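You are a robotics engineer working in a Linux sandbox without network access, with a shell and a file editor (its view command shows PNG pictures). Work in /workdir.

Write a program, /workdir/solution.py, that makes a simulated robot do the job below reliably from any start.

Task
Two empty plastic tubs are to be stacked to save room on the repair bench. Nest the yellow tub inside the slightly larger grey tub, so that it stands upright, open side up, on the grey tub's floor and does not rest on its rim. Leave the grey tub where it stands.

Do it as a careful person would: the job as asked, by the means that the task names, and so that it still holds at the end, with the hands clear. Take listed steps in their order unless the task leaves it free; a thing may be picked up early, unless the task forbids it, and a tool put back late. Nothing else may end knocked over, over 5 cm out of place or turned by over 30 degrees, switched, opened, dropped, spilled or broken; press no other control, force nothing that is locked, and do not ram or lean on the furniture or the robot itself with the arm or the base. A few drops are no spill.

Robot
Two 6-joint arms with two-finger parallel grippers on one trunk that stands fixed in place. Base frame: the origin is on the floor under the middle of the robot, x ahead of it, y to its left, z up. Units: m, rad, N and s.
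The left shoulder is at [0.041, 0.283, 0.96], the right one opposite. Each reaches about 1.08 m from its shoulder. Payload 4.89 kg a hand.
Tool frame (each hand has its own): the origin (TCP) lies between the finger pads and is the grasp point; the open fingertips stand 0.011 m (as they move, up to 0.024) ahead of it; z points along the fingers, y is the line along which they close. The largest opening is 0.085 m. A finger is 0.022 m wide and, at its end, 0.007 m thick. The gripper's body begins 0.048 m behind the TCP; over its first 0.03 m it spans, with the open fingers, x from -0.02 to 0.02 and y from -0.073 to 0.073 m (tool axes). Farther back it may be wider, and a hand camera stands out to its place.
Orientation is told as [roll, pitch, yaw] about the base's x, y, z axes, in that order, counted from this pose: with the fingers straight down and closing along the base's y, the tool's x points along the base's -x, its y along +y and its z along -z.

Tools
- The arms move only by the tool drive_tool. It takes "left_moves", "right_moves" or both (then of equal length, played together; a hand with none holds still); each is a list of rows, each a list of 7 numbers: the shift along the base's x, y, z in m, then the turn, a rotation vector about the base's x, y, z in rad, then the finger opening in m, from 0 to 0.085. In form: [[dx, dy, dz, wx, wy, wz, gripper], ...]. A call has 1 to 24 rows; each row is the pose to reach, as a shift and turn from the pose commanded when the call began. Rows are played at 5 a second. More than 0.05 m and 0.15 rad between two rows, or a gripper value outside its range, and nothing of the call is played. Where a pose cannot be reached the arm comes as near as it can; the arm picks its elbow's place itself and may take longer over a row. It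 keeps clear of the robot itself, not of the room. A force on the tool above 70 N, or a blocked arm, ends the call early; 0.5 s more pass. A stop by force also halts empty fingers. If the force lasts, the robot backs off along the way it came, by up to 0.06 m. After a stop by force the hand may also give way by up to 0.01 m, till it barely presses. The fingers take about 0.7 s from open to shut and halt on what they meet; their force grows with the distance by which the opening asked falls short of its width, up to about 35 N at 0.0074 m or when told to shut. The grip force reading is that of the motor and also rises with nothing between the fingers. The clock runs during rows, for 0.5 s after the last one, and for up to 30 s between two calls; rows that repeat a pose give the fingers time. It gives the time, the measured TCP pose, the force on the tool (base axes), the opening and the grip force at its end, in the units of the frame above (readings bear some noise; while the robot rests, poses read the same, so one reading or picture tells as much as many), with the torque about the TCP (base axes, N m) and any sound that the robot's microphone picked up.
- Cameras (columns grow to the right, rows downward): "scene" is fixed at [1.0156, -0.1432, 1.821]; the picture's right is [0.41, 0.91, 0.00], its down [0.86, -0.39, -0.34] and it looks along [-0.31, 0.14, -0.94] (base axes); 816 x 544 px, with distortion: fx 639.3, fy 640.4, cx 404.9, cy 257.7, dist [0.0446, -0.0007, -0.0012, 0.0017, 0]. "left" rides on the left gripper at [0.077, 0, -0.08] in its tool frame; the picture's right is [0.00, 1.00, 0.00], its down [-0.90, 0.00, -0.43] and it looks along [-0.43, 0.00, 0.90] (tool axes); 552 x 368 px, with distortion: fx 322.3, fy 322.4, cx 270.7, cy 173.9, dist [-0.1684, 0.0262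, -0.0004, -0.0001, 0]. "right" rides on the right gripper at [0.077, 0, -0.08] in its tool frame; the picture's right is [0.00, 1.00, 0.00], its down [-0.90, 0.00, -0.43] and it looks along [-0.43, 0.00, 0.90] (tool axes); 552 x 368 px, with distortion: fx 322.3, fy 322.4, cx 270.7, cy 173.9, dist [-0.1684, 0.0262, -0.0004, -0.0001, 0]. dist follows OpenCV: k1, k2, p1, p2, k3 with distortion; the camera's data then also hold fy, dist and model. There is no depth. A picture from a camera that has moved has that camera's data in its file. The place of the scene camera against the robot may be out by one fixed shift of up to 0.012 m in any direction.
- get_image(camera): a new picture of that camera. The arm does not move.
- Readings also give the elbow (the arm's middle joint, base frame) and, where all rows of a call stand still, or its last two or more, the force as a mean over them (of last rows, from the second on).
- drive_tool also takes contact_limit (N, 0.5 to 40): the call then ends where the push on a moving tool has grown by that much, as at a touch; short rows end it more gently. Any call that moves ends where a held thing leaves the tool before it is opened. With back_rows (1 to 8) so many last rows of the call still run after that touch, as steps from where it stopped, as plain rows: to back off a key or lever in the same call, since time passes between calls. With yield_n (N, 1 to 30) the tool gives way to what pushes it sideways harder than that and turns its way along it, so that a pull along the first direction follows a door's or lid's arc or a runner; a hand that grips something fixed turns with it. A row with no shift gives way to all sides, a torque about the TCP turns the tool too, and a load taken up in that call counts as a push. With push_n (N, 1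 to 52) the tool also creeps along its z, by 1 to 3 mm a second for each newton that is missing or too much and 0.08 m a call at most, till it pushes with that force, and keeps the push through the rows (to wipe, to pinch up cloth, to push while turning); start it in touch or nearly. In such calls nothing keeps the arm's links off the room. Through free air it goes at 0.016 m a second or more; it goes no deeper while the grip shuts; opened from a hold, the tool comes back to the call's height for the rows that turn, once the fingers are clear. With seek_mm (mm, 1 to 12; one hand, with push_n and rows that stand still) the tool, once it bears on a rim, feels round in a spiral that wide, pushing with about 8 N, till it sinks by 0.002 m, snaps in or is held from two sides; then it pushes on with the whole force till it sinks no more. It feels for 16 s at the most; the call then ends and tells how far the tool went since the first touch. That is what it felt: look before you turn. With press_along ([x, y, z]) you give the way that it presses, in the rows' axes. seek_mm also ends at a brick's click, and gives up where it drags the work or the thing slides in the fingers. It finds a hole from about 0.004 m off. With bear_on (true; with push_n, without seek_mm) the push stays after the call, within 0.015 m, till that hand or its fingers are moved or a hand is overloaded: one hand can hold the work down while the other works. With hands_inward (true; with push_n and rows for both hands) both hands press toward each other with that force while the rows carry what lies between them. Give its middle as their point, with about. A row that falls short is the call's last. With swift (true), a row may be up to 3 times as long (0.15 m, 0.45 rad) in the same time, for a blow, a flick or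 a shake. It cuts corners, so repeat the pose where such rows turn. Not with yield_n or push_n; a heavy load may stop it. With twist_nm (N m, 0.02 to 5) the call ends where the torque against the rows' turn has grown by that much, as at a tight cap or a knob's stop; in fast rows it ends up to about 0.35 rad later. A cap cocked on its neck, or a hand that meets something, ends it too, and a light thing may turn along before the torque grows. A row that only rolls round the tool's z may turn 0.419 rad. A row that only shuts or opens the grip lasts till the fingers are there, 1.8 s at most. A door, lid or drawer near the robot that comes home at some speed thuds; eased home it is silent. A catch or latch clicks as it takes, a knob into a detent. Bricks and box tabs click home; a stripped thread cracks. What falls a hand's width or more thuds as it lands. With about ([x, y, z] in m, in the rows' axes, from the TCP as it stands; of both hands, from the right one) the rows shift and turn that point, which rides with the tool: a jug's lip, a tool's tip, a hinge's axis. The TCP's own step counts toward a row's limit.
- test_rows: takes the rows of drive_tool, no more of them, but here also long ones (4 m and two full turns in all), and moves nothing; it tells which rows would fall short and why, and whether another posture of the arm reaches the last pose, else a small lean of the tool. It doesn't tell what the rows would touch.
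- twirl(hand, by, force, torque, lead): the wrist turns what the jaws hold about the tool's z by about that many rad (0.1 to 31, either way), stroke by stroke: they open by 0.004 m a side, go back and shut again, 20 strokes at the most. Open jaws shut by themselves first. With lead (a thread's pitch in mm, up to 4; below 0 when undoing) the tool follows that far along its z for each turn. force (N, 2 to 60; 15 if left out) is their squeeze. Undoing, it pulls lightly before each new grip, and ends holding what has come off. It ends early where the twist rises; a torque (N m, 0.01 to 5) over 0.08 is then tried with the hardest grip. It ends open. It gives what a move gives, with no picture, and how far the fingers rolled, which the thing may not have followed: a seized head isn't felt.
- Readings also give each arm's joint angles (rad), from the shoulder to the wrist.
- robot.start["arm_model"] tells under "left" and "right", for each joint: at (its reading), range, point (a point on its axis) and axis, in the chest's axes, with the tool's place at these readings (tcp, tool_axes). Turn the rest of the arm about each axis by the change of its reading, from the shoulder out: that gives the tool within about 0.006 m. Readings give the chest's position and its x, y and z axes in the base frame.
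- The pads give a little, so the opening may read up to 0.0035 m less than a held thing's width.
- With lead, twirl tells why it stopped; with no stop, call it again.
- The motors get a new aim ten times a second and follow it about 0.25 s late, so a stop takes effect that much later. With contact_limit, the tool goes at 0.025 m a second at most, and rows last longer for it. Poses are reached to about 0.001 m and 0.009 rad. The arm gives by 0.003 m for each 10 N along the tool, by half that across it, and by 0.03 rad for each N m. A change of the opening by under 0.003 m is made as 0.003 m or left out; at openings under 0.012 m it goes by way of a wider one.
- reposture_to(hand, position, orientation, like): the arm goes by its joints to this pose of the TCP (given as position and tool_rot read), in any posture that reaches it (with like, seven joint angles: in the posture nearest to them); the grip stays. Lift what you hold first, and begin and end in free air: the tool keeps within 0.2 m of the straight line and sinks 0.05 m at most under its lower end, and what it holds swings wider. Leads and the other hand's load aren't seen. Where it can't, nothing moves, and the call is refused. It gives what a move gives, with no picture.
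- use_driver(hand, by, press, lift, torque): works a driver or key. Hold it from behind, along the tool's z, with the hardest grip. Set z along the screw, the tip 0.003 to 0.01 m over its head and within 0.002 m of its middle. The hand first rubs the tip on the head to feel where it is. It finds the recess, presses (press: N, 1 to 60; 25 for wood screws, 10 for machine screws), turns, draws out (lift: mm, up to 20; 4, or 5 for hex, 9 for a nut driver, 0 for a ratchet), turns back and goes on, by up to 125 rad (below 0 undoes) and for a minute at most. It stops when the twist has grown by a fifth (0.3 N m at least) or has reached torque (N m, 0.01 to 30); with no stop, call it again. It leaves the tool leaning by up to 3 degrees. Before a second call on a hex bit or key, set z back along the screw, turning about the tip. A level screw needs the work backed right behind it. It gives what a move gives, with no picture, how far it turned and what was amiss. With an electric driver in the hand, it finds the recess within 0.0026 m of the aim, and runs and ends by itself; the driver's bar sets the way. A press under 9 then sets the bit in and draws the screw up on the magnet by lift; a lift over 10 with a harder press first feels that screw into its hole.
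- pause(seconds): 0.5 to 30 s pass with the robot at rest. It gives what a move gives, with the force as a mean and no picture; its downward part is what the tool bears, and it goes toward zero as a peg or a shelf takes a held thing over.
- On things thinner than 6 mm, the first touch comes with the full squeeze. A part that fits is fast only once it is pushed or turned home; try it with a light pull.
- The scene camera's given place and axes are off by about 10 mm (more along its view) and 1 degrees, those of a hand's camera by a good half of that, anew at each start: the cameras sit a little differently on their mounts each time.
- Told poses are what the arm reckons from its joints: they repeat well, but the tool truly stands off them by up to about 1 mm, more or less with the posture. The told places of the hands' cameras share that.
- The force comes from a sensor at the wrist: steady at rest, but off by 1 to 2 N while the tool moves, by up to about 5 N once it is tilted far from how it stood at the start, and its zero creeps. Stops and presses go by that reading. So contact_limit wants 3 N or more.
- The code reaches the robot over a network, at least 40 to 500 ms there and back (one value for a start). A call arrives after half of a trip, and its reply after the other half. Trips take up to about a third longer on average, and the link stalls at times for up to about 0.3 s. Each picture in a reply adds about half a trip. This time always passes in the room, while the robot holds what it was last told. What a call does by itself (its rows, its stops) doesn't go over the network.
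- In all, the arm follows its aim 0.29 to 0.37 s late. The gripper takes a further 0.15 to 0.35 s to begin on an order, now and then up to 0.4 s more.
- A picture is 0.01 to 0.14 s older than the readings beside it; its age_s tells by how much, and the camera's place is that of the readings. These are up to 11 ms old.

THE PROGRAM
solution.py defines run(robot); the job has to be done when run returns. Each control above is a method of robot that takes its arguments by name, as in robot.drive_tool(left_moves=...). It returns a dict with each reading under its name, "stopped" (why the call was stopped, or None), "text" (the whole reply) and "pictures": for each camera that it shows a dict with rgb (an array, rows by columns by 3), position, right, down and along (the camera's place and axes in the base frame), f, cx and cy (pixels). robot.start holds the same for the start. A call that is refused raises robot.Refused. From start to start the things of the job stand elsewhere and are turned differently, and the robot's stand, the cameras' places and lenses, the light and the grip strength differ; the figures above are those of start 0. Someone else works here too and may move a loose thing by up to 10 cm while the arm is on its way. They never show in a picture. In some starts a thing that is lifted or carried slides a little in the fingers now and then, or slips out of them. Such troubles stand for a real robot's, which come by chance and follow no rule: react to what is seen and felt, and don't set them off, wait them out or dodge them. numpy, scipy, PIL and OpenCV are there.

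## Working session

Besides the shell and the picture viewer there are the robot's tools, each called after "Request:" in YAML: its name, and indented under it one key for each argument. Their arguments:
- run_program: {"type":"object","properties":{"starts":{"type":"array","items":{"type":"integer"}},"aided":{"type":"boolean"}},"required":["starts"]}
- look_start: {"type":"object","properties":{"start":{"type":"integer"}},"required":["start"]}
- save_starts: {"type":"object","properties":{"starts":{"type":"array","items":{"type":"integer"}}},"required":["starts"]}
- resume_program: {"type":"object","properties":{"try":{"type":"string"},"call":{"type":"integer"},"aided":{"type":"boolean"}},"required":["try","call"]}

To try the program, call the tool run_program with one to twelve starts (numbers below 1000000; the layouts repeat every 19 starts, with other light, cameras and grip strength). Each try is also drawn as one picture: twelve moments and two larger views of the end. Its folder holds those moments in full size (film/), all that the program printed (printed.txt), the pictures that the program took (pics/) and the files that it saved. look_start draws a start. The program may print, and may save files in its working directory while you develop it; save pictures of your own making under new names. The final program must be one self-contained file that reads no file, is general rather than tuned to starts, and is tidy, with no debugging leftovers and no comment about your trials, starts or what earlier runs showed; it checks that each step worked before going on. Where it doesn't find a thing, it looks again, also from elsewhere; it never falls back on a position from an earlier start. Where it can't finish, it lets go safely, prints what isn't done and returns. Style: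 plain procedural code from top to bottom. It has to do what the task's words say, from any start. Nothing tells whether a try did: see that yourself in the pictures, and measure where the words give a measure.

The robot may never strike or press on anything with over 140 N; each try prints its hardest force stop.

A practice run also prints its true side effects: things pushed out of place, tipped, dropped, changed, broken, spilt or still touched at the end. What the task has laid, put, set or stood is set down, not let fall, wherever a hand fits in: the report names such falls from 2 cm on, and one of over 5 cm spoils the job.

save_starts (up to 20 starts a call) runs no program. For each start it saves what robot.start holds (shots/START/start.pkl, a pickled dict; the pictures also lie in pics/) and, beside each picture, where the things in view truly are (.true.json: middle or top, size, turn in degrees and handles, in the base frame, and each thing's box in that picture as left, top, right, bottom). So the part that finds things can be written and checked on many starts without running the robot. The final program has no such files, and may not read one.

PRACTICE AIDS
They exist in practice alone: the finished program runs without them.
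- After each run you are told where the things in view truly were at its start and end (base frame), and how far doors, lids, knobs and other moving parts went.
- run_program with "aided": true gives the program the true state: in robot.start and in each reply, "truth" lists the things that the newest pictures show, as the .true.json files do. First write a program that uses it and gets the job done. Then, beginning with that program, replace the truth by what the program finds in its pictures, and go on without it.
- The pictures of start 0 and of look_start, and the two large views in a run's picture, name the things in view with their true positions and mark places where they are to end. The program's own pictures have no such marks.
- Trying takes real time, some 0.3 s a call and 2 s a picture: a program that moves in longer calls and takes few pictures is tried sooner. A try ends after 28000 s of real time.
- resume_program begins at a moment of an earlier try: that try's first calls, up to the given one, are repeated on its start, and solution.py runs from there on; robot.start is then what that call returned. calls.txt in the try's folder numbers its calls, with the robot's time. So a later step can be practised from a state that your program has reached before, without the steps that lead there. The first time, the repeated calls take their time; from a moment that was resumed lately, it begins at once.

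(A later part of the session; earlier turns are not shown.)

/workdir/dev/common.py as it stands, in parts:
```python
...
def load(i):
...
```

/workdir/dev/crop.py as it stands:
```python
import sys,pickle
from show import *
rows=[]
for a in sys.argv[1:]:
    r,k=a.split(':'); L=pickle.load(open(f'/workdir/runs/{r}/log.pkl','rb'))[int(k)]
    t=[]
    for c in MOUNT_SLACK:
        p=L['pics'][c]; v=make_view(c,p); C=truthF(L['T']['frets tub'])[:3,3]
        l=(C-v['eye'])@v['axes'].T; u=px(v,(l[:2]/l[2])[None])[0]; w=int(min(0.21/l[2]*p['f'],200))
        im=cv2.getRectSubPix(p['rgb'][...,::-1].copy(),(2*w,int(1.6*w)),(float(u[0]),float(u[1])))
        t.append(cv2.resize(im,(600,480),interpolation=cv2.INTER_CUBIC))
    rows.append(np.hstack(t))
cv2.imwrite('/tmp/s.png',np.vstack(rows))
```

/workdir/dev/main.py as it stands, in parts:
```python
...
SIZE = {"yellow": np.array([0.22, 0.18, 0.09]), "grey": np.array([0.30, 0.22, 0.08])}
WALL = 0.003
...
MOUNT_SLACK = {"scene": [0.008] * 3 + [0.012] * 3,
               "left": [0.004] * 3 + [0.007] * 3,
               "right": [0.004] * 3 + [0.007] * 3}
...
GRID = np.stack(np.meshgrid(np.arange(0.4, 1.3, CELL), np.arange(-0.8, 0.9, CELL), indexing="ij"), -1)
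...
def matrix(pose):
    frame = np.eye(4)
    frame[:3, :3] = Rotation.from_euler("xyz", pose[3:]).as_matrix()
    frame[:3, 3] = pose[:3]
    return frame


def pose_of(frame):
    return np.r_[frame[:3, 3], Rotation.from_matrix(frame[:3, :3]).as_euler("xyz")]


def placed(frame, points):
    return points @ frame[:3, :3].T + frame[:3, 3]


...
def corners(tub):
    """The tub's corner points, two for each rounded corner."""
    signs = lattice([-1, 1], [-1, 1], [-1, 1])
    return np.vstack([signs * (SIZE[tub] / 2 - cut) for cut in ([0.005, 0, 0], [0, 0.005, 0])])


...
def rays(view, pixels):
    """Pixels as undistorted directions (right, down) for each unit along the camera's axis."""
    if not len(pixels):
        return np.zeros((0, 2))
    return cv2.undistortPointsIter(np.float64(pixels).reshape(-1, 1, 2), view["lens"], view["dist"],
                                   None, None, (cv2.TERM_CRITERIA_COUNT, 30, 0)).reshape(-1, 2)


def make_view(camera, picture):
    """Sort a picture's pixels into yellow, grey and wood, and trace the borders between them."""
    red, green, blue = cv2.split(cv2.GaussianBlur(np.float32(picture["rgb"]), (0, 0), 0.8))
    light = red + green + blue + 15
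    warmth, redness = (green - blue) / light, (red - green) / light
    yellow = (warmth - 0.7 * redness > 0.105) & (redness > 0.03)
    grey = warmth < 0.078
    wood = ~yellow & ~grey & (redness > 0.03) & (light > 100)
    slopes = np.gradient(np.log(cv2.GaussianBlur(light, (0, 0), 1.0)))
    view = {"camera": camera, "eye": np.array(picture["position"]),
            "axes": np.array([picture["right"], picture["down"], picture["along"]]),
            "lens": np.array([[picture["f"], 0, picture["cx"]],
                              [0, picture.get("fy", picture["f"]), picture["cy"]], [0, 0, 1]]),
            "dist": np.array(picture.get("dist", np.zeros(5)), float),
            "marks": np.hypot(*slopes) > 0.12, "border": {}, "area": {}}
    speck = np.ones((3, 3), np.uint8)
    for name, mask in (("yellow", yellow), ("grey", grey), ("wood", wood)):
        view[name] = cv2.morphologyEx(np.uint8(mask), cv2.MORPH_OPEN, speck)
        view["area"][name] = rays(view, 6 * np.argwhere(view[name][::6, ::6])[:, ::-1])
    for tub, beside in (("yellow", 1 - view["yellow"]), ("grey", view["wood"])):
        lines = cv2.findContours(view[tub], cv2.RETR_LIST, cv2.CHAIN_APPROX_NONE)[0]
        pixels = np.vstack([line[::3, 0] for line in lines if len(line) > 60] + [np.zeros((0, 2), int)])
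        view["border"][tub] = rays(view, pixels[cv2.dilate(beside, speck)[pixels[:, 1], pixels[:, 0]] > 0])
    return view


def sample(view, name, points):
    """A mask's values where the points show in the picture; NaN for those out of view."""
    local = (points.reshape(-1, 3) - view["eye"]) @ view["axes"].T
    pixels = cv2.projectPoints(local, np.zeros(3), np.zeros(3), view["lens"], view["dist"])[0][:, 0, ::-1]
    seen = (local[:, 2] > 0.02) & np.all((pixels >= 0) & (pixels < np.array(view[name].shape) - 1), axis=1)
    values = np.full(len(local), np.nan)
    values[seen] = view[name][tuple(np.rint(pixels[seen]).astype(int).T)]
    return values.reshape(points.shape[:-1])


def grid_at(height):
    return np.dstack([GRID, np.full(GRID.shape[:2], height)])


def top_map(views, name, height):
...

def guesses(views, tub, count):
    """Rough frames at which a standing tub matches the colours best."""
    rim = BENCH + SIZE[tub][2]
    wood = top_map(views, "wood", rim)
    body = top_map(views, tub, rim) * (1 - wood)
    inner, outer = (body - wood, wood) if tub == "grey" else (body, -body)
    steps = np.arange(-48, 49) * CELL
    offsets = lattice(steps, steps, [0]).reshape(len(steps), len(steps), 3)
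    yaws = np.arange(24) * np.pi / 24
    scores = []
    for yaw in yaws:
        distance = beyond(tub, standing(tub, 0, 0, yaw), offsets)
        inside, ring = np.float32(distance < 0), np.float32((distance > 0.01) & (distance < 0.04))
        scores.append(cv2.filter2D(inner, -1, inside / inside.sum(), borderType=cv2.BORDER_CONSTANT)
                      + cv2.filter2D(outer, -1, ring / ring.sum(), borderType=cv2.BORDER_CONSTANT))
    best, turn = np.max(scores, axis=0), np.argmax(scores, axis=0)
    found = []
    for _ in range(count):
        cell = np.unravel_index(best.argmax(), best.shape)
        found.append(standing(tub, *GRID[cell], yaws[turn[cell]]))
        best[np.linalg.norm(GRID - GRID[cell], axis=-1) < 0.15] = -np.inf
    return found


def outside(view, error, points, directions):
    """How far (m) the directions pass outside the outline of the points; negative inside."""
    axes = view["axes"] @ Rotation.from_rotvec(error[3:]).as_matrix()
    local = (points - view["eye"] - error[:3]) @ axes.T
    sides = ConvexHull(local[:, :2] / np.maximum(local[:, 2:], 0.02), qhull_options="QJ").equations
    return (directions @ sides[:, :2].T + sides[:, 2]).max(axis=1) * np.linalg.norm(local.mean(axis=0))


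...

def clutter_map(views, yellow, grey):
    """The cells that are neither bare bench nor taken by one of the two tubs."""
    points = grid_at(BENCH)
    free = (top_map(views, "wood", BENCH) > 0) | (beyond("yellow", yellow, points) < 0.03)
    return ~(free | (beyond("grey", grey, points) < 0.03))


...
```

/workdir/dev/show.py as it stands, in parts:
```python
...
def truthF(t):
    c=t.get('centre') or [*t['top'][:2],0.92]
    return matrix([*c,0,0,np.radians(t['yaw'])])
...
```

```bash
cd /workdir/dev; for s in 0 10 11 18; do echo == $s; cut -c1-230 ../runs/004_start$s/printed.txt | head -14; done; python crop.py 004_start10:1 004_start10:4 004_start10:6
```

```text
== 0
[0] LOC0 Y [0.914 0.114 0.924] tilt 0.0 yaw 152.6 ERR [ 4  8 -1] yaw 0.6 truetilt 0 | G [ 0.875 -0.219  0.921] tilt 0.0 yaw -0.0 ERR [2 1 1] yaw -0.0 truetilt None | 1.7s g1.6/0.00 g0.0/0.30 g0.5/0.05 y1.5/0.01 y0.8/0.23
[5] LOC1 Y [0.91  0.108 0.924] tilt 0.0 yaw 152.5 ERR [ 0  2 -1] yaw 0.5 truetilt 0 | G [ 0.872 -0.226  0.921] tilt 0.0 yaw 0.3 ERR [-1 -6  1] yaw 0.3 truetilt None | 2.3s g2.0/0.03 g2.0/0.03 y2.2/0.02 y2.2/0.02 y1.1/0.24
   PLAN ('left', array([ 0.108,  0.   ,  0.032,  0.   ,  0.   , -1.571])) 0.2s
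[12] LOC2 Y [0.908 0.107 0.924] tilt 0.0 yaw 152.4 ERR [-2  1 -1] yaw 0.4 truetilt 0 | G [ 0.867 -0.227  0.921] tilt 0.0 yaw 0.2 ERR [-6 -7  1] yaw 0.2 truetilt 0 | 2.0s g1.3/0.00 g1.3/0.00 y1.9/0.02 y1.9/0.02 y1.2/0.08
[22] LOC3 held Y [0.905 0.112 1.023] tilt 1.8 yaw 152.6 ERR [-2  4 -5] yaw 0.6 truetilt 1 | G [ 0.868 -0.226  0.92 ] tilt 0.0 yaw 0.0 ERR [-5 -6  0] yaw 0.0 truetilt 0 | 1.0s g1.3/0.00 g1.3/0.00 y1.7/0.03
[26] LOC4 held Y [0.841 0.09  1.033] tilt 0.2 yaw 179.7 ERR [-3  4 -2] yaw -0.3 truetilt 1 | G [ 0.868 -0.224  0.92 ] tilt 0.0 yaw 0.0 ERR [-5 -4  0] yaw 0.0 truetilt 0 | 1.2s g1.3/0.00 g1.3/0.00 y1.4/0.03
   MOVE! {'left': ([0.733, 0.086, 0.938, -0.023, -0.009, 1.569], [0.7327, 0.0865, 0.9568], 0.0028, [-0.4, 0.3, -0.9])} stopped in row 13 (left hand): the force on the tool changed by as much as was asked; the commanded pose now l 
[44] LOC5 Y [0.844 0.092 0.924] tilt 0.0 yaw -179.9 ERR [ 2  6 -1] yaw 0.1 truetilt 0 | G [ 0.874 -0.221  0.921] tilt 0.0 yaw -0.2 ERR [ 1 -1  1] yaw -0.2 truetilt None | 2.2s g1.9/0.02 g1.9/0.02 y1.9/0.02 y1.9/0.02 y1.0/0.19
   PLAN ('right', array([ 0.108,  0.   ,  0.032, -0.   ,  0.25 ,  1.571])) 0.0s
[53] LOC6 Y [0.846 0.086 0.924] tilt 0.0 yaw 0.2 ERR [ 4  0 -1] yaw 0.2 truetilt 0 | G [ 0.876 -0.221  0.92 ] tilt 0.0 yaw -0.6 ERR [ 3 -1  0] yaw -0.6 truetilt 0 | 2.7s g1.1/0.01 g1.1/0.01 y1.8/0.03 y1.8/0.03 y1.2/0.11
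Looking again: a tub is no longer where it was.
[66] LOC7 Y [0.843 0.091 0.924] tilt 0.0 yaw 0.2 ERR [ 1  5 -1] yaw 0.2 truetilt 0 | G [ 0.873 -0.223  0.92 ] tilt 0.0 yaw -0.1 ERR [ 0 -3  0] yaw -0.1 truetilt None | 2.3s g1.9/0.02 g1.9/0.02 y1.9/0.02 y1.9/0.02 y1.0/0.19
   PLAN ('right', array([-0.108,  0.   ,  0.032,  0.   ,  0.25 , -1.571])) 0.0s
[75] LOC8 Y [0.846 0.09  0.927] tilt 4.1 yaw 0.0 ERR [4 4 2] yaw 0.0 truetilt 0 | G [ 0.872 -0.217  0.92 ] tilt 0.0 yaw -0.6 ERR [-1  3  0] yaw -0.6 truetilt 0 | 2.6s g1.1/0.01 g1.1/0.01 y1.9/0.03 y1.9/0.03 y1.2/0.12
== 10
[0] LOC0 Y [0.704 0.077 0.926] tilt 0.0 yaw 2.3 ERR [-4 -1  1] yaw 0.3 truetilt 0 | G [ 0.676 -0.179  0.919] tilt 0.0 yaw 0.1 ERR [-4 -9 -1] yaw 0.1 truetilt 0 | 2.1s g1.1/0.00 g0.7/0.00 g0.6/0.01 y1.7/0.02 y0.8/0.17
[6] LOC1 Y [0.709 0.079 0.925] tilt 0.0 yaw 2.6 ERR [1 1 0] yaw 0.6 truetilt 0 | G [ 0.68  -0.167  0.92 ] tilt 0.0 yaw 0.2 ERR [0 3 0] yaw 0.2 truetilt None | 2.3s g1.1/0.00 g1.1/0.00 g0.6/0.00 y1.9/0.00 y1.9/0.00 y1.1/0.23
   PLAN ('left', array([-0.108,  0.   ,  0.032,  0.   ,  0.   , -1.571])) 0.0s
[12] LOC2 Y [0.709 0.082 0.924] tilt 9.8 yaw 2.0 ERR [ 1  4 -1] yaw -0.0 truetilt 0 | G [ 0.68  -0.177  0.92 ] tilt 0.0 yaw 0.1 ERR [ 0 -7  0] yaw 0.1 truetilt 0 | 8.9s g0.8/0.02 g0.8/0.02 y1.5/0.02 y1.5/0.02 y1.2/0.11 y1.5/0.02 y
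Looking again: a tub is no longer where it was.
[26] LOC3 Y [0.708 0.079 0.925] tilt 0.0 yaw 2.5 ERR [0 1 0] yaw 0.5 truetilt 0 | G [ 0.68  -0.168  0.92 ] tilt 0.0 yaw 0.2 ERR [0 2 0] yaw 0.2 truetilt None | 2.4s g1.1/0.00 g1.1/0.00 g0.6/0.00 y1.6/0.02 y1.9/0.00 y1.2/0.23
   PLAN ('left', array([-0.108,  0.   ,  0.032,  0.   ,  0.   ,  1.571])) 0.0s
[37] LOC4 Y [0.711 0.086 0.925] tilt 0.0 yaw 2.3 ERR [3 8 0] yaw 0.3 truetilt 0 | G [ 0.682 -0.16   0.92 ] tilt 0.0 yaw -0.2 ERR [ 2 10  0] yaw -0.2 truetilt 0 | 2.3s g0.7/0.00 g0.7/0.00 y1.4/0.04 y1.4/0.05 y1.1/0.09
[48] LOC5 held Y [0.717 0.082 1.028] tilt 3.3 yaw 3.0 ERR [ 6  3 -1] yaw -0.0 truetilt 1 | G [ 0.683 -0.172  0.92 ] tilt 0.0 yaw -0.1 ERR [ 3 -2  0] yaw -0.1 truetilt 0 | 1.6s g0.9/0.00 g0.9/0.00 g0.5/0.00 y1.4/0.01
[54] LOC6 held Y [ 0.681 -0.177  1.03 ] tilt 4.7 yaw -0.1 ERR [ 4 -2  0] yaw 0.9 truetilt 3 | G [ 0.684 -0.173  0.92 ] tilt 0.0 yaw 0.6 ERR [ 4 -3  0] yaw 0.6 truetilt 0 | 0.9s g0.6/0.02 y1.5/0.01
[57] LOC7 held Y [ 0.683 -0.173  1.033] tilt 0.5 yaw 0.3 ERR [ 4 -2  4] yaw 0.3 truetilt 3 | G [ 0.684 -0.172  0.92 ] tilt 0.0 yaw 0.5 ERR [ 4 -2  0] yaw 0.5 truetilt 0 | 1.0s g0.6/0.02 y1.5/0.02
   MOVE! {'left': ([0.57, -0.164, 0.934, -0.036, -0.051, 1.567], [0.5697, -0.1636, 0.9655], 0.0027, [-0.5, 0.3, -2.1])} stopped in row 11 (left hand): the force on the tool changed by as much as was asked; the commanded pose now l
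[74] LOC8 Y [ 0.679 -0.177  0.935] tilt 6.7 yaw 0.0 ERR [ 0 -6  6] yaw 0.0 truetilt 0 | G [ 0.683 -0.179  0.92 ] tilt 0.0 yaw 0.4 ERR [ 3 -9  0] yaw 0.4 truetilt None | 2.1s g1.5/0.01 y1.8/0.03 y1.8/0.03 y1.1/0.22
   PLAN ('left', array([-0.108,  0.   ,  0.032,  0.   ,  0.   ,  1.571])) 0.0s
== 11
[0] LOC0 Y [0.753 0.25  0.925] tilt 0.0 yaw -7.7 ERR [3 2 0] yaw 0.3 truetilt 0 | G [ 0.825 -0.267  0.92 ] tilt 0.0 yaw 0.2 ERR [5 0 0] yaw 0.2 truetilt 0 | 2.0s g1.6/0.01 g0.5/0.00 g0.6/0.00 y1.3/0.01 y0.6/0.11
[5] LOC1 Y [0.747 0.247 0.925] tilt 0.0 yaw -8.1 ERR [-3 -1  0] yaw -0.1 truetilt 0 | G [ 0.819 -0.275  0.92 ] tilt 0.0 yaw 0.2 ERR [-1 -8  0] yaw 0.2 truetilt None | 2.0s g2.1/0.00 g2.1/0.00 y1.7/0.02 y1.7/0.02 y0.8/0.19
   PLAN ('right', array([-0.108,  0.   ,  0.032,  0.   ,  0.44 , -1.571])) 0.0s
[15] LOC2 Y [0.753 0.244 0.924] tilt 0.0 yaw -8.1 ERR [ 3 -4 -1] yaw -0.1 truetilt 0 | G [ 0.824 -0.277  0.92 ] tilt 0.0 yaw -0.2 ERR [  4 -10   0] yaw -0.2 truetilt None | 2.7s g1.0/0.00 g1.0/0.00 g0.3/0.21 y1.7/0.02 y1.7/0.02 y1
   MOVE! {'right': ([0.646, 0.26, 1.062, 0.0, 0.44, -1.712], [0.6452, 0.2598, 1.0513], 0.0, [-0.7, -0.8, -0.8])} stopped in row 6 (right hand): the held thing left the tool; the commanded pose is now the measured one []
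Looking again: the tub slipped out as it was lifted.
[35] LOC3 Y [0.75  0.247 0.925] tilt 0.0 yaw -7.5 ERR [-2 -2  0] yaw 0.5 truetilt 0 | G [ 0.82  -0.276  0.92 ] tilt 0.0 yaw 0.2 ERR [ 0 -9  0] yaw 0.2 truetilt None | 2.0s g2.0/0.00 g2.0/0.00 y1.8/0.02 y1.8/0.02 y0.8/0.18
   PLAN ('right', array([-0.108,  0.   ,  0.032,  0.   ,  0.44 , -1.571])) 0.0s
[45] LOC4 Y [0.756 0.245 0.924] tilt 0.0 yaw -7.4 ERR [ 4 -4 -1] yaw 0.6 truetilt 0 | G [ 0.824 -0.277  0.92 ] tilt 0.0 yaw -0.1 ERR [  4 -10   0] yaw -0.1 truetilt None | 2.3s g1.0/0.00 g1.0/0.00 g0.3/0.11 y1.7/0.01 y1.7/0.01 y1.
[55] LOC5 held Y [0.759 0.246 1.03 ] tilt 1.6 yaw -7.0 ERR [ 4 -2  1] yaw 0.0 truetilt 1 | G [ 0.825 -0.276  0.92 ] tilt 0.0 yaw -0.1 ERR [ 5 -9  0] yaw -0.1 truetilt None | 1.1s g0.9/0.00 g0.9/0.00 y1.6/0.01
[62] LOC6 held Y [ 0.825 -0.273  1.027] tilt 0.7 yaw 0.4 ERR [ 4  0 -3] yaw 1.4 truetilt 1 | G [ 0.822 -0.268  0.92 ] tilt 0.0 yaw 0.4 ERR [ 2 -1  0] yaw 0.4 truetilt 0 | 0.9s g1.4/0.01 y1.7/0.00
   MOVE! {'right': ([0.709, -0.27, 0.941, 0.029, 0.428, -1.576], [0.709, -0.2684, 0.9607], 0.0032, [-0.8, -1.2, -2.1])} stopped in row 12 (right hand): the force on the tool changed by as much as was asked; the commanded pose now 
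[81] LOC7 Y [ 0.812 -0.262  0.947] tilt 22.2 yaw -179.9 ERR [-7  5 18] yaw 1.1 truetilt 0 | G [ 0.817 -0.269  0.919] tilt 0.0 yaw 0.3 ERR [-3 -2 -1] yaw 0.3 truetilt None | 8.0s g1.8/0.01 y1.3/0.01 y1.3/0.01 y0.9/0.16 y1.3/0.01 y1
   PLAN ('right', array([ 0.108,  0.   ,  0.032,  0.   ,  0.   , -1.571])) 0.0s
== 18
[0] LOC0 Y [0.804 0.36  0.925] tilt 0.0 yaw 27.4 ERR [2 4 0] yaw 1.4 truetilt 0 | G [ 0.705 -0.127  0.92 ] tilt 0.0 yaw 0.1 ERR [-1 -7  0] yaw 0.1 truetilt 0 | 2.2s g1.1/0.00 g1.0/0.01 g0.4/0.00 y1.4/0.00 y0.8/0.16
[6] LOC1 Y [0.807 0.359 0.924] tilt 0.0 yaw 27.3 ERR [ 5  3 -1] yaw 1.3 truetilt 0 | G [ 0.713 -0.128  0.92 ] tilt 0.0 yaw 0.3 ERR [ 7 -8  0] yaw 0.3 truetilt None | 2.5s g1.4/0.00 g1.4/0.00 g0.8/0.00 y2.0/0.01 y2.0/0.01 y1.1/0.23
   PLAN ('left', array([-0.108,  0.   ,  0.032,  0.   ,  0.   , -1.571])) 0.0s
[14] LOC2 Y [0.804 0.354 0.924] tilt 0.0 yaw 26.9 ERR [ 2 -2 -1] yaw 0.9 truetilt 0 | G [ 0.707 -0.135  0.92 ] tilt 0.0 yaw 0.1 ERR [  1 -15   0] yaw 0.1 truetilt 0 | 9.1s g0.6/0.00 g0.6/0.00 y1.6/0.05 y1.6/0.05 y0.6/0.17 y1.6/0.0
[34] LOC3 held Y [0.807 0.351 1.029] tilt 2.8 yaw 28.0 ERR [ 5 -6  0] yaw 1.0 truetilt 1 | G [ 0.71  -0.138  0.92 ] tilt 0.0 yaw 0.0 ERR [  4 -18   0] yaw 0.0 truetilt 0 | 1.8s g0.6/0.00 g0.6/0.00 g0.5/0.00 y1.4/0.04
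[43] LOC4 held Y [ 0.713 -0.138  1.028] tilt 4.7 yaw -1.2 ERR [ 5 -8  0] yaw -0.2 truetilt 3 | G [ 0.71 -0.13  0.92] tilt 0.0 yaw 0.5 ERR [  4 -10   0] yaw 0.5 truetilt 0 | 1.5s g0.5/0.02 y1.7/0.03
[48] LOC5 held Y [ 0.71  -0.131  1.039] tilt 1.0 yaw 0.1 ERR [ 6 -9  8] yaw -0.9 truetilt 3 | G [ 0.71  -0.131  0.92 ] tilt 0.0 yaw 0.5 ERR [  4 -11   0] yaw 0.5 truetilt 0 | 1.2s g0.5/0.02 y1.7/0.03
[53] LOC6 held Y [ 0.709 -0.131  1.026] tilt 2.1 yaw 0.0 ERR [ 5 -9  4] yaw -1.0 truetilt 4 | G [ 0.708 -0.133  0.92 ] tilt 0.0 yaw 0.3 ERR [  2 -13   0] yaw 0.3 truetilt 0 | 1.3s g0.6/0.02 y1.6/0.03
   MOVE! {'left': ([0.592, -0.132, 0.928, 0.069, 0.071, -1.545], [0.5922, -0.1318, 0.9653], 0.0027, [-0.3, 0.4, -1.9])} stopped in row 11 (left hand): the force on the tool changed by as much as was asked; the commanded pose now l
[69] LOC7 Y [ 0.702 -0.135  0.931] tilt 6.5 yaw 1.6 ERR [ -1 -10   2] yaw -0.4 truetilt 0 | G [ 0.708 -0.13   0.92 ] tilt 0.0 yaw 0.2 ERR [  2 -10   0] yaw 0.2 truetilt 0 | 9.1s g1.3/0.01 y1.9/0.02 y1.8/0.02 y1.1/0.20 y1.5/0.03 y1
   PLAN ('left', array([-0.108,  0.   ,  0.032,  0.   ,  0.   ,  1.571])) 0.0s
[88] LOC8 Y [ 0.705 -0.124  0.929] tilt 1.0 yaw 2.5 ERR [2 1 0] yaw 0.5 truetilt 0 | G [ 0.71  -0.118  0.92 ] tilt 0.0 yaw 0.8 ERR [4 2 0] yaw 0.8 truetilt 0 | 2.2s g0.7/0.02 y1.6/0.02 y1.6/0.02 y0.9/0.08
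[102] LOC9 held Y [ 0.709 -0.119  1.035] tilt 3.5 yaw 2.5 ERR [4 5 6] yaw 0.5 truetilt 2 | G None | 0.8s g0.5/0.02 y1.8/0.03
[107] LOC10 held Y [ 0.714 -0.114  1.032] tilt 2.9 yaw 0.8 ERR [4 4 5] yaw -0.2 truetilt 1 | G [ 0.705 -0.119  0.92 ] tilt 0.0 yaw 0.4 ERR [-1  1  0] yaw 0.4 truetilt 0 | 1.2s g0.5/0.02 y1.8/0.02
```

View /tmp/s.png

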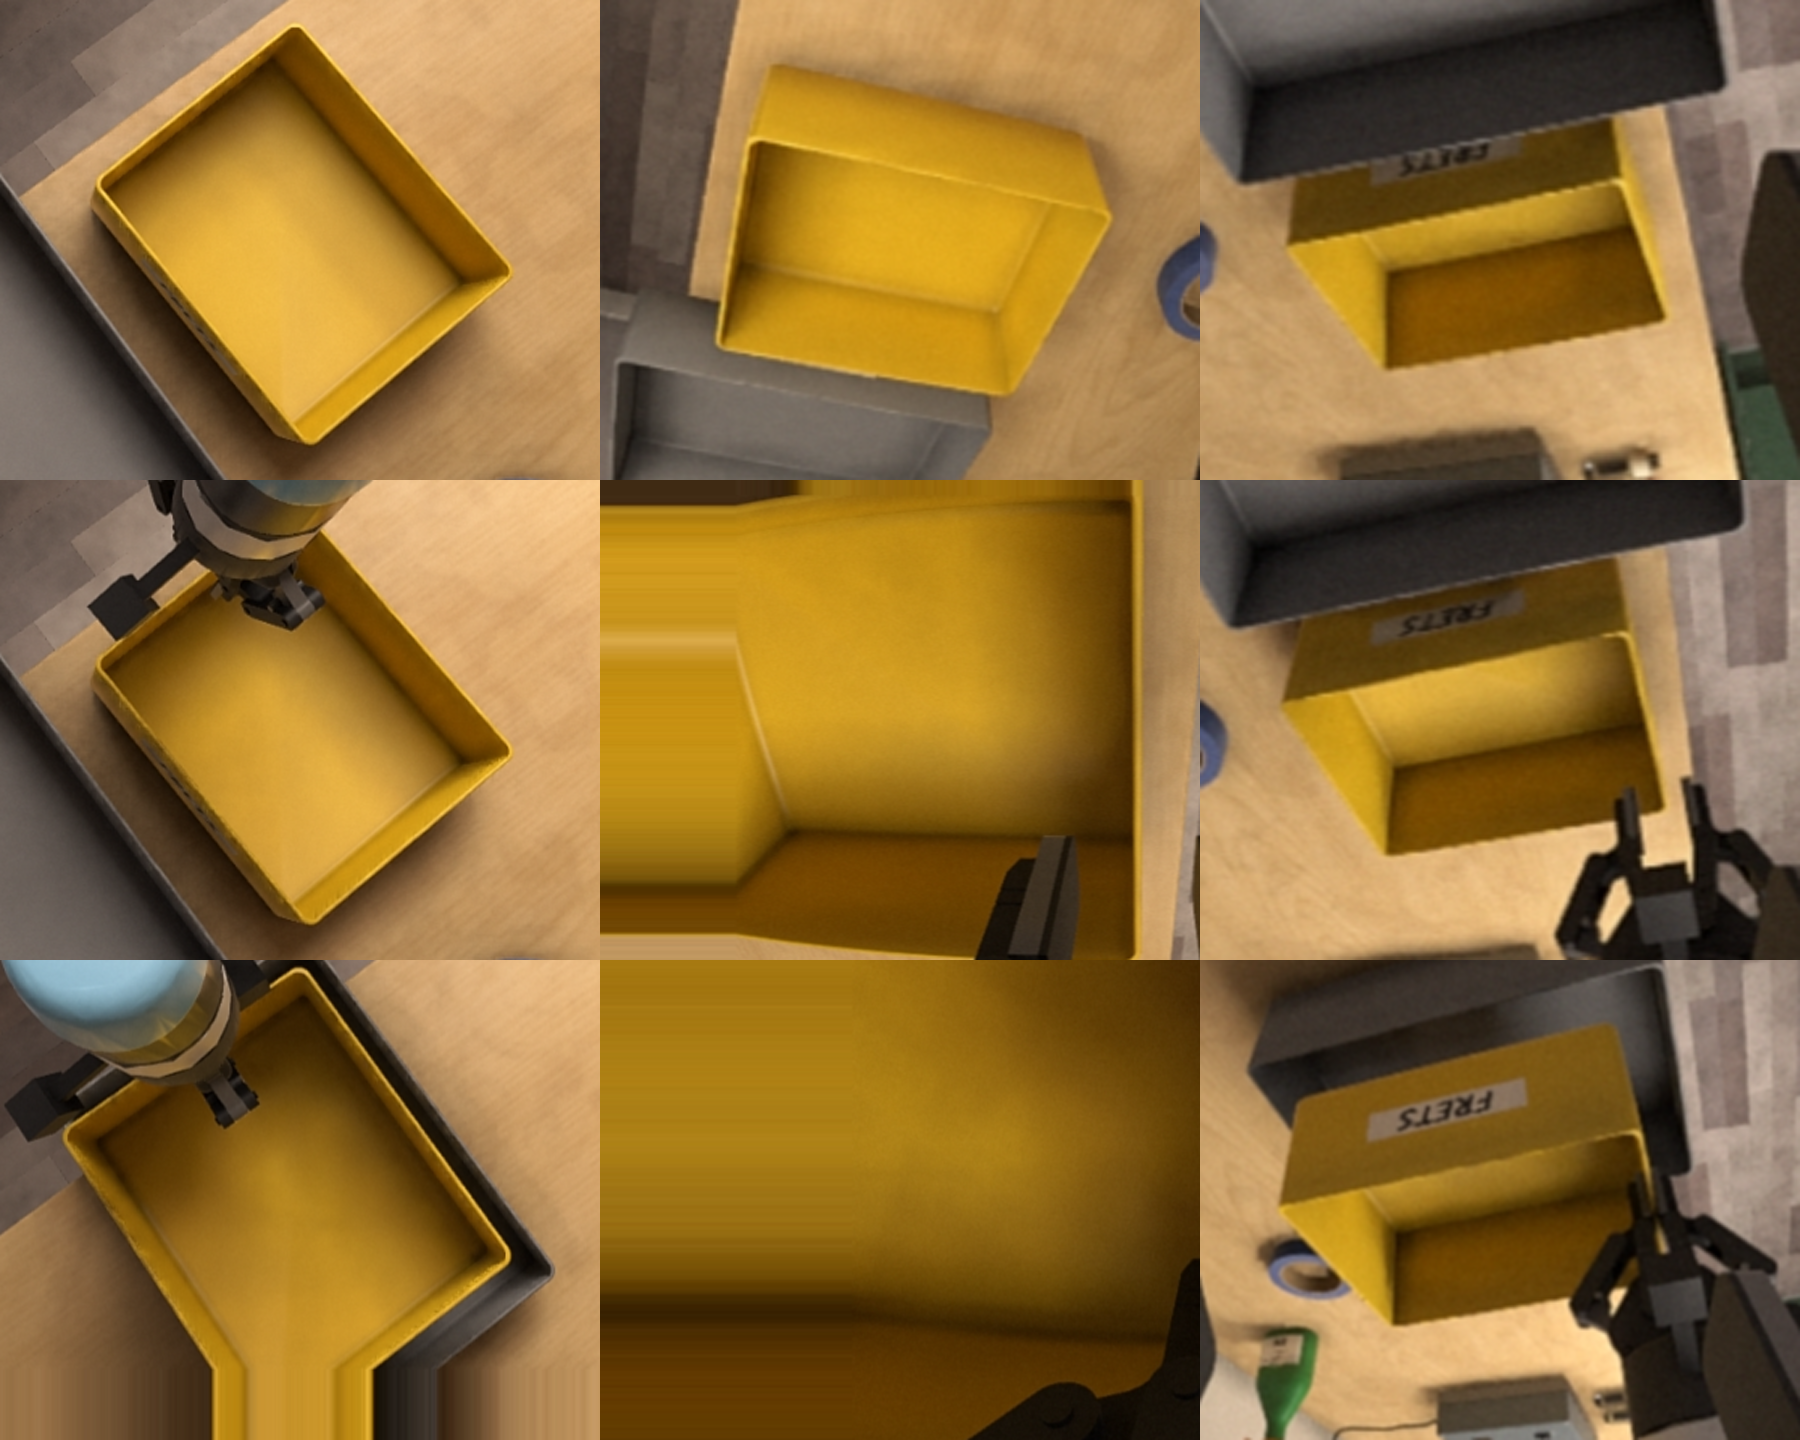

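```bash
cd /workdir/dev; cat > strip.py <<'EOF'
import sys,pickle
from show import *
def proj(v,P):
    l=(P.reshape(-1,3)-v['eye'])@v['axes'].T
    return cv2.projectPoints(l,np.zeros(3),np.zeros(3),v['lens'],v['dist'])[0].reshape(P.shape[:-1]+(2,))
rows=[]
for a in sys.argv[1:]:
    r,k=a.split(':'); L=pickle.load(open(f'/workdir/runs/{r}/log.pkl','rb'))[int(k)]
    for c in MOUNT_SLACK:
        p=L['pics'][c]; v=make_view(c,p); t=[]
        for tub,n in (('yellow','frets tub'),('grey','scrap tape tub')):
            F=truthF(L['T'][n]); h=SIZE[tub]/2-[WALL/2,WALL/2,0]
            C=placed(F,np.array([[1,1,1],[-1,1,1],[-1,-1,1],[1,-1,1]])*h)
            for A,B in zip(C,np.roll(C,-1,0)):
                P=np.linspace(A,B,210); e=P-v['eye']; nrm=np.cross(B-A,e); nrm/=np.linalg.norm(nrm,axis=1)[:,None]
                Q=P[None]+np.linspace(-0.03,0.03,150)[:,None,None]*nrm[None]
                U=np.float32(proj(v,Q))
                im=cv2.remap(p['rgb'][...,::-1].copy(),U[...,0],U[...,1],cv2.INTER_CUBIC)
                im[75,:12]=(0,0,255); im[75,-12:]=(0,0,255)
                t.append(cv2.copyMakeBorder(im,2,2,4,4,cv2.BORDER_CONSTANT,value=(255,255,255)))
        rows.append(np.hstack(t))
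cv2.imwrite('/tmp/s.png',np.vstack(rows))
EOF
python strip.py 004_start18:1 004_start18:4 004_start18:7
```

```text
(no output)
```

View /tmp/s.png

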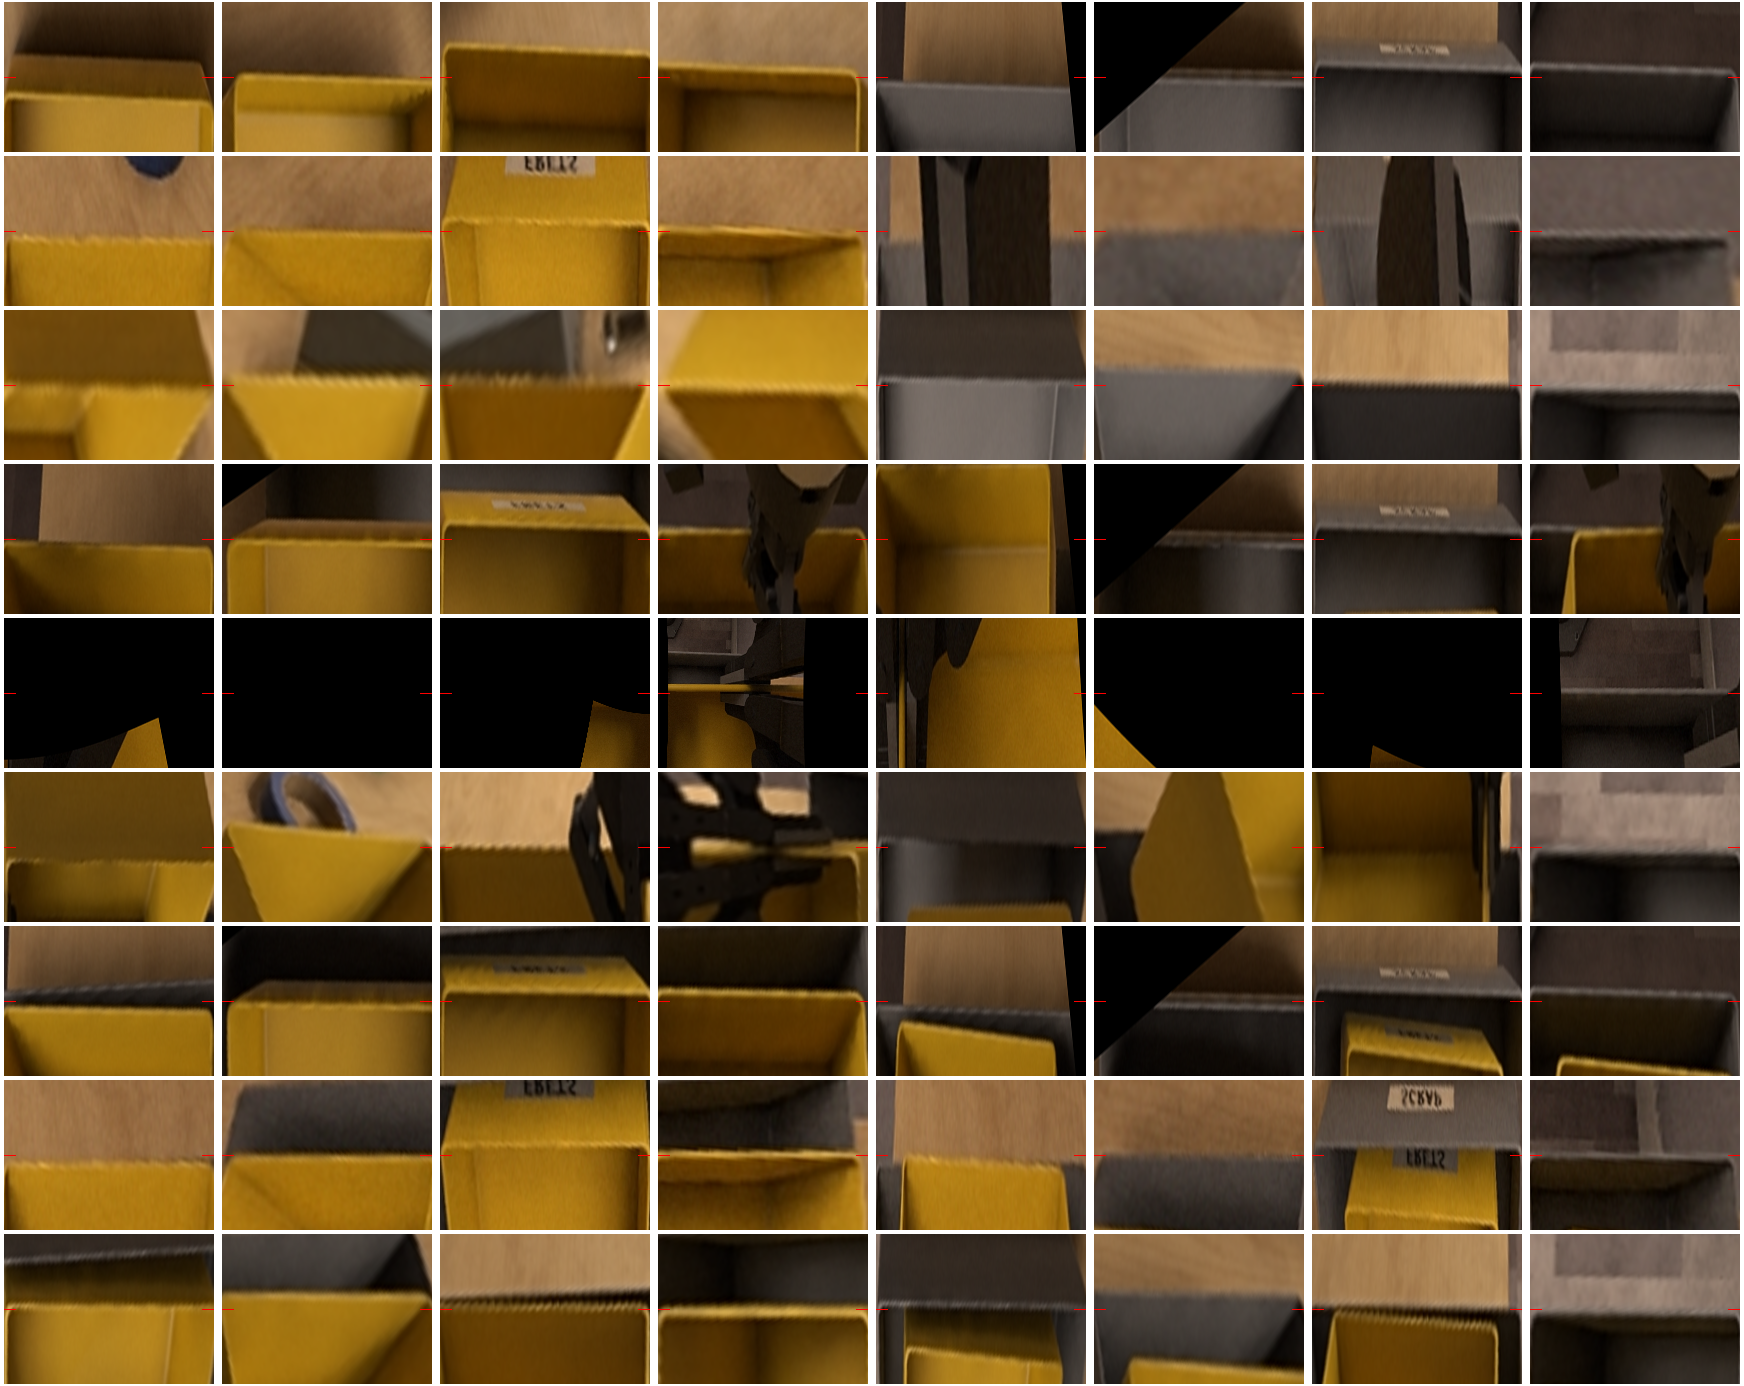

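```bash
cd /workdir/dev; cp main.py main_v1.py; python - <<'EOF'
s=open('main.py').read()
a=s.index('def make_view'); b=s.index('def clutter_map')
new='''def make_view(camera, picture):
    """Sort a picture's pixels into yellow, grey and wood, and trace the borders between them."""
    rgb = np.float32(picture["rgb"])
    red, green, blue = cv2.split(cv2.GaussianBlur(rgb, (0, 0), 0.8))
    light = red + green + blue + 15
    warmth, redness = (green - blue) / light, (red - green) / light
    yellow = (warmth - 0.7 * redness > 0.105) & (redness > 0.03)
    grey = warmth < 0.078
    wood = ~yellow & ~grey & (redness > 0.03) & (light > 100)
    slopes = np.gradient(np.log(cv2.GaussianBlur(light, (0, 0), 1.0)))
    view = {"camera": camera, "eye": np.array(picture["position"]),
            "axes": np.array([picture["right"], picture["down"], picture["along"]]),
            "lens": np.array([[picture["f"], 0, picture["cx"]],
                              [0, picture.get("fy", picture["f"]), picture["cy"]], [0, 0, 1]]),
            "dist": np.array(picture.get("dist", np.zeros(5)), float),
            "shade": np.log(rgb + 25), "marks": np.hypot(*slopes) > 0.12, "border": {}, "area": {}}
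    speck = np.ones((3, 3), np.uint8)
    for name, mask in (("yellow", yellow), ("grey", grey), ("wood", wood)):
        view[name] = cv2.morphologyEx(np.uint8(mask), cv2.MORPH_OPEN, speck)
        view["area"][name] = rays(view, 6 * np.argwhere(view[name][::6, ::6])[:, ::-1])
    for tub, beside in (("yellow", 1 - view["yellow"]), ("grey", view["wood"])):
        lines = cv2.findContours(view[tub], cv2.RETR_LIST, cv2.CHAIN_APPROX_NONE)[0]
        pixels = np.vstack([line[::3, 0] for line in lines if len(line) > 60] + [np.zeros((0, 2), int)])
        view["border"][tub] = rays(view, pixels[cv2.dilate(beside, speck)[pixels[:, 1], pixels[:, 0]] > 0])
    return view


def remounted(view, error):
    """The view with its camera shifted and turned by this error."""
    return {**view, "eye": view["eye"] + error[:3], "axes": view["axes"] @ Rotation.from_rotvec(error[3:]).as_matrix()}


def sighted(view, points):
    """The directions (right, down) in which the camera sees the points."""
    local = (points - view["eye"]) @ view["axes"].T
    return local[..., :2] / np.maximum(local[..., 2:], 0.02)


def sample(view, name, points):
    """An image's values where a 2D array of points shows in it; NaN for those out of view."""
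    x, y = np.moveaxis(np.clip(sighted(view, points), -2, 2), -1, 0)
    k1, k2, p1, p2, k3 = view["dist"]
    r2 = x * x + y * y
    bend = 1 + r2 * (k1 + r2 * (k2 + r2 * k3)) + 2 * (p1 * y + p2 * x)
    pixels = np.dstack([x * bend + p2 * r2, y * bend + p1 * r2, np.ones_like(x)]) @ view["lens"][:2].T
    return cv2.remap(np.float32(view[name]), np.float32(pixels), None, cv2.INTER_LINEAR, borderValue=(np.nan,) * 3)


def grid_at(height):
    return np.dstack([GRID, np.full(GRID.shape[:2], height)])


def top_map(views, name, height):
    """The cells at this height that show this colour in any of the views."""
    return np.float32(np.any([sample(view, name, grid_at(height)) > 0.5 for view in views], axis=0))


'''+s[s.index('def guesses'):s.index('def outside')]+'''def outside(view, points, directions):
    """How far (m) the directions pass outside the outline of the points; negative inside."""
    sides = ConvexHull(sighted(view, points), qhull_options="QJ").equations
    return (directions @ sides[:, :2].T + sides[:, 2]).max(axis=1) * np.linalg.norm(points.mean(axis=0) - view["eye"])


def fit_outline(views, tub, frame, slack):
    """Fit the tub's outline to its colour borders, along with each camera's mounting error."""
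    scale = np.array([slack] + [MOUNT_SLACK[view["camera"]] for view in views])

    def distances(steps, borders):
        change = steps.reshape(-1, 6) * scale
        points = placed(matrix(pose_of(frame) + change[0]), corners(tub))
        return [outside(remounted(view, error), points, border)
                for view, error, border in zip(views, change[1:], borders)]

    def residuals(steps, borders, width):
        miss = np.concatenate(distances(steps, borders)) / width
        return np.r_[0.7 * miss / np.hypot(1, miss), steps]

    steps = np.zeros(scale.size)
    borders = [view["border"][tub] for view in views]
    for width in (0.015, 0.005):
        near = [border[np.abs(miss) < 4 * width] for border, miss in zip(borders, distances(steps, borders))]
        steps = least_squares(residuals, steps, args=(near, width), max_nfev=12, ftol=1e-3).x
    return matrix(pose_of(frame) + steps[:6] * slack)


def rim_lines(view, tub, frame):
    """Search across the rim, stretch by stretch. Gives the stretches' middles, the way across
    each, and how clear a line runs along it at each offset (0 to 1)."""
    ends = placed(frame, (SIZE[tub] - [WALL, WALL, 0]) / 2 * [[1, 1, 1], [-1, 1, 1], [-1, -1, 1], [1, -1, 1]])
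    sides = (np.roll(ends, -1, axis=0) - ends)[:, None]
    points = ends[:, None] + sides * np.linspace(0.04, 0.96, 50)[:, None]
    across = np.cross(sides, points - view["eye"])
    across /= np.linalg.norm(across, axis=-1, keepdims=True)
    points, across = points.reshape(-1, 1, 3), across.reshape(-1, 1, 3)
    profiles = sample(view, "shade", points + OFFSETS[:, None] * across).reshape(20, 10, -1, 3).mean(axis=1)
    slope = np.nan_to_num(np.linalg.norm(gaussian_filter1d(profiles, PAR["sg"], axis=1, order=1), axis=-1))
    lines = slope ** 2 / (slope ** 2 + PAR["floor"] ** 2 + (PAR["rel"] * slope.max(axis=1, keepdims=True)) ** 2)
    peaks = slope == maximum_filter1d(slope, 7, axis=1)
    return points.reshape(20, 10, 3).mean(axis=1), across.reshape(20, 10, 3).mean(axis=1), lines * peaks


def fit_rims(views, frames, slack):
    """Fit the tubs' rims to the lines in the pictures, along with each camera's mounting error.
    Gives the frames, the corrected views and the number of stretches that lie on a line."""
    tubs = list(frames)
    scale = np.array([slack[tub] for tub in tubs] + [MOUNT_SLACK[view["camera"]] for view in views])
    found = {(i, tub): rim_lines(view, tub, frames[tub]) for i, view in enumerate(views) for tub in tubs}
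    lines = np.vstack([item[2] for item in found.values()])

    def unpack(steps):
        change = steps.reshape(-1, 6) * scale
        return ({tub: matrix(pose_of(frames[tub]) + step) for tub, step in zip(tubs, change)},
                [remounted(view, error) for view, error in zip(views, change[len(tubs):])])

    def offsets(steps):
        fitted, corrected = unpack(steps)
        moved = []
        for (i, tub), (middles, across, _) in found.items():
            points = placed(fitted[tub] @ np.linalg.inv(frames[tub]), middles) - corrected[i]["eye"]
            moved.append(np.sum((points @ corrected[i]["axes"].T @ views[i]["axes"] + views[i]["eye"] - middles) * across, axis=1))
        return np.concatenate(moved)

    effect = np.array([offsets(0.01 * unit) / 0.01 for unit in np.eye(scale.size)]).T
    ...
'''
open('see_new.txt','w').write(new)
EOF
python - <<'EOF'
import pickle,glob
n=0
for f in sorted(glob.glob('/workdir/runs/00[34]*/log.pkl')):
    L=pickle.load(open(f,'rb')); print(f,len(L), list(L[0].keys())); n+=len(L)
print(n); print(L[3]['T']['frets tub'], L[3]['T']['scrap tape tub'])
EOF
nproc
```

```text
/workdir/runs/003_start0/log.pkl 3 ['pics', 'T', 'y', 'g', 'held', 'out']
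/workdir/runs/003_start10/log.pkl 3 ['pics', 'T', 'y', 'g', 'held', 'out']
/workdir/runs/003_start13/log.pkl 3 ['pics', 'T', 'y', 'g', 'held', 'out']
/workdir/runs/003_start18/log.pkl 3 ['pics', 'T', 'y', 'g', 'held', 'out']
/workdir/runs/003_start2/log.pkl 3 ['pics', 'T', 'y', 'g', 'held', 'out']
/workdir/runs/003_start5/log.pkl 3 ['pics', 'T', 'y', 'g', 'held', 'out']
/workdir/runs/004_start0/log.pkl 13 ['pics', 'T', 'y', 'g', 'held', 'out']
/workdir/runs/004_start10/log.pkl 23 ['pics', 'T', 'y', 'g', 'held', 'out']
/workdir/runs/004_start11/log.pkl 12 ['pics', 'T', 'y', 'g', 'held', 'out']
/workdir/runs/004_start13/log.pkl 24 ['pics', 'T', 'y', 'g', 'held', 'out']
/workdir/runs/004_start18/log.pkl 34 ['pics', 'T', 'y', 'g', 'held', 'out']
/workdir/runs/004_start2/log.pkl 12 ['pics', 'T', 'y', 'g', 'held', 'out']
/workdir/runs/004_start5/log.pkl 6 ['pics', 'T', 'y', 'g', 'held', 'out']
142
{'name': 'frets tub', 'centre': [0.877, 0.084, 1.029], 'size': [0.22, 0.18, 0.09], 'yaw': 137.0, 'tilt': 1, 'foot_top_z': [0.982, 1.075]} {'name': 'scrap tape tub', 'centre': [0.82, -0.247, 0.92], 'size': [0.3, 0.22, 0.08], 'yaw': 180.0, 'tilt': 0, 'foot_top_z': [0.88, 0.96]}
2
```

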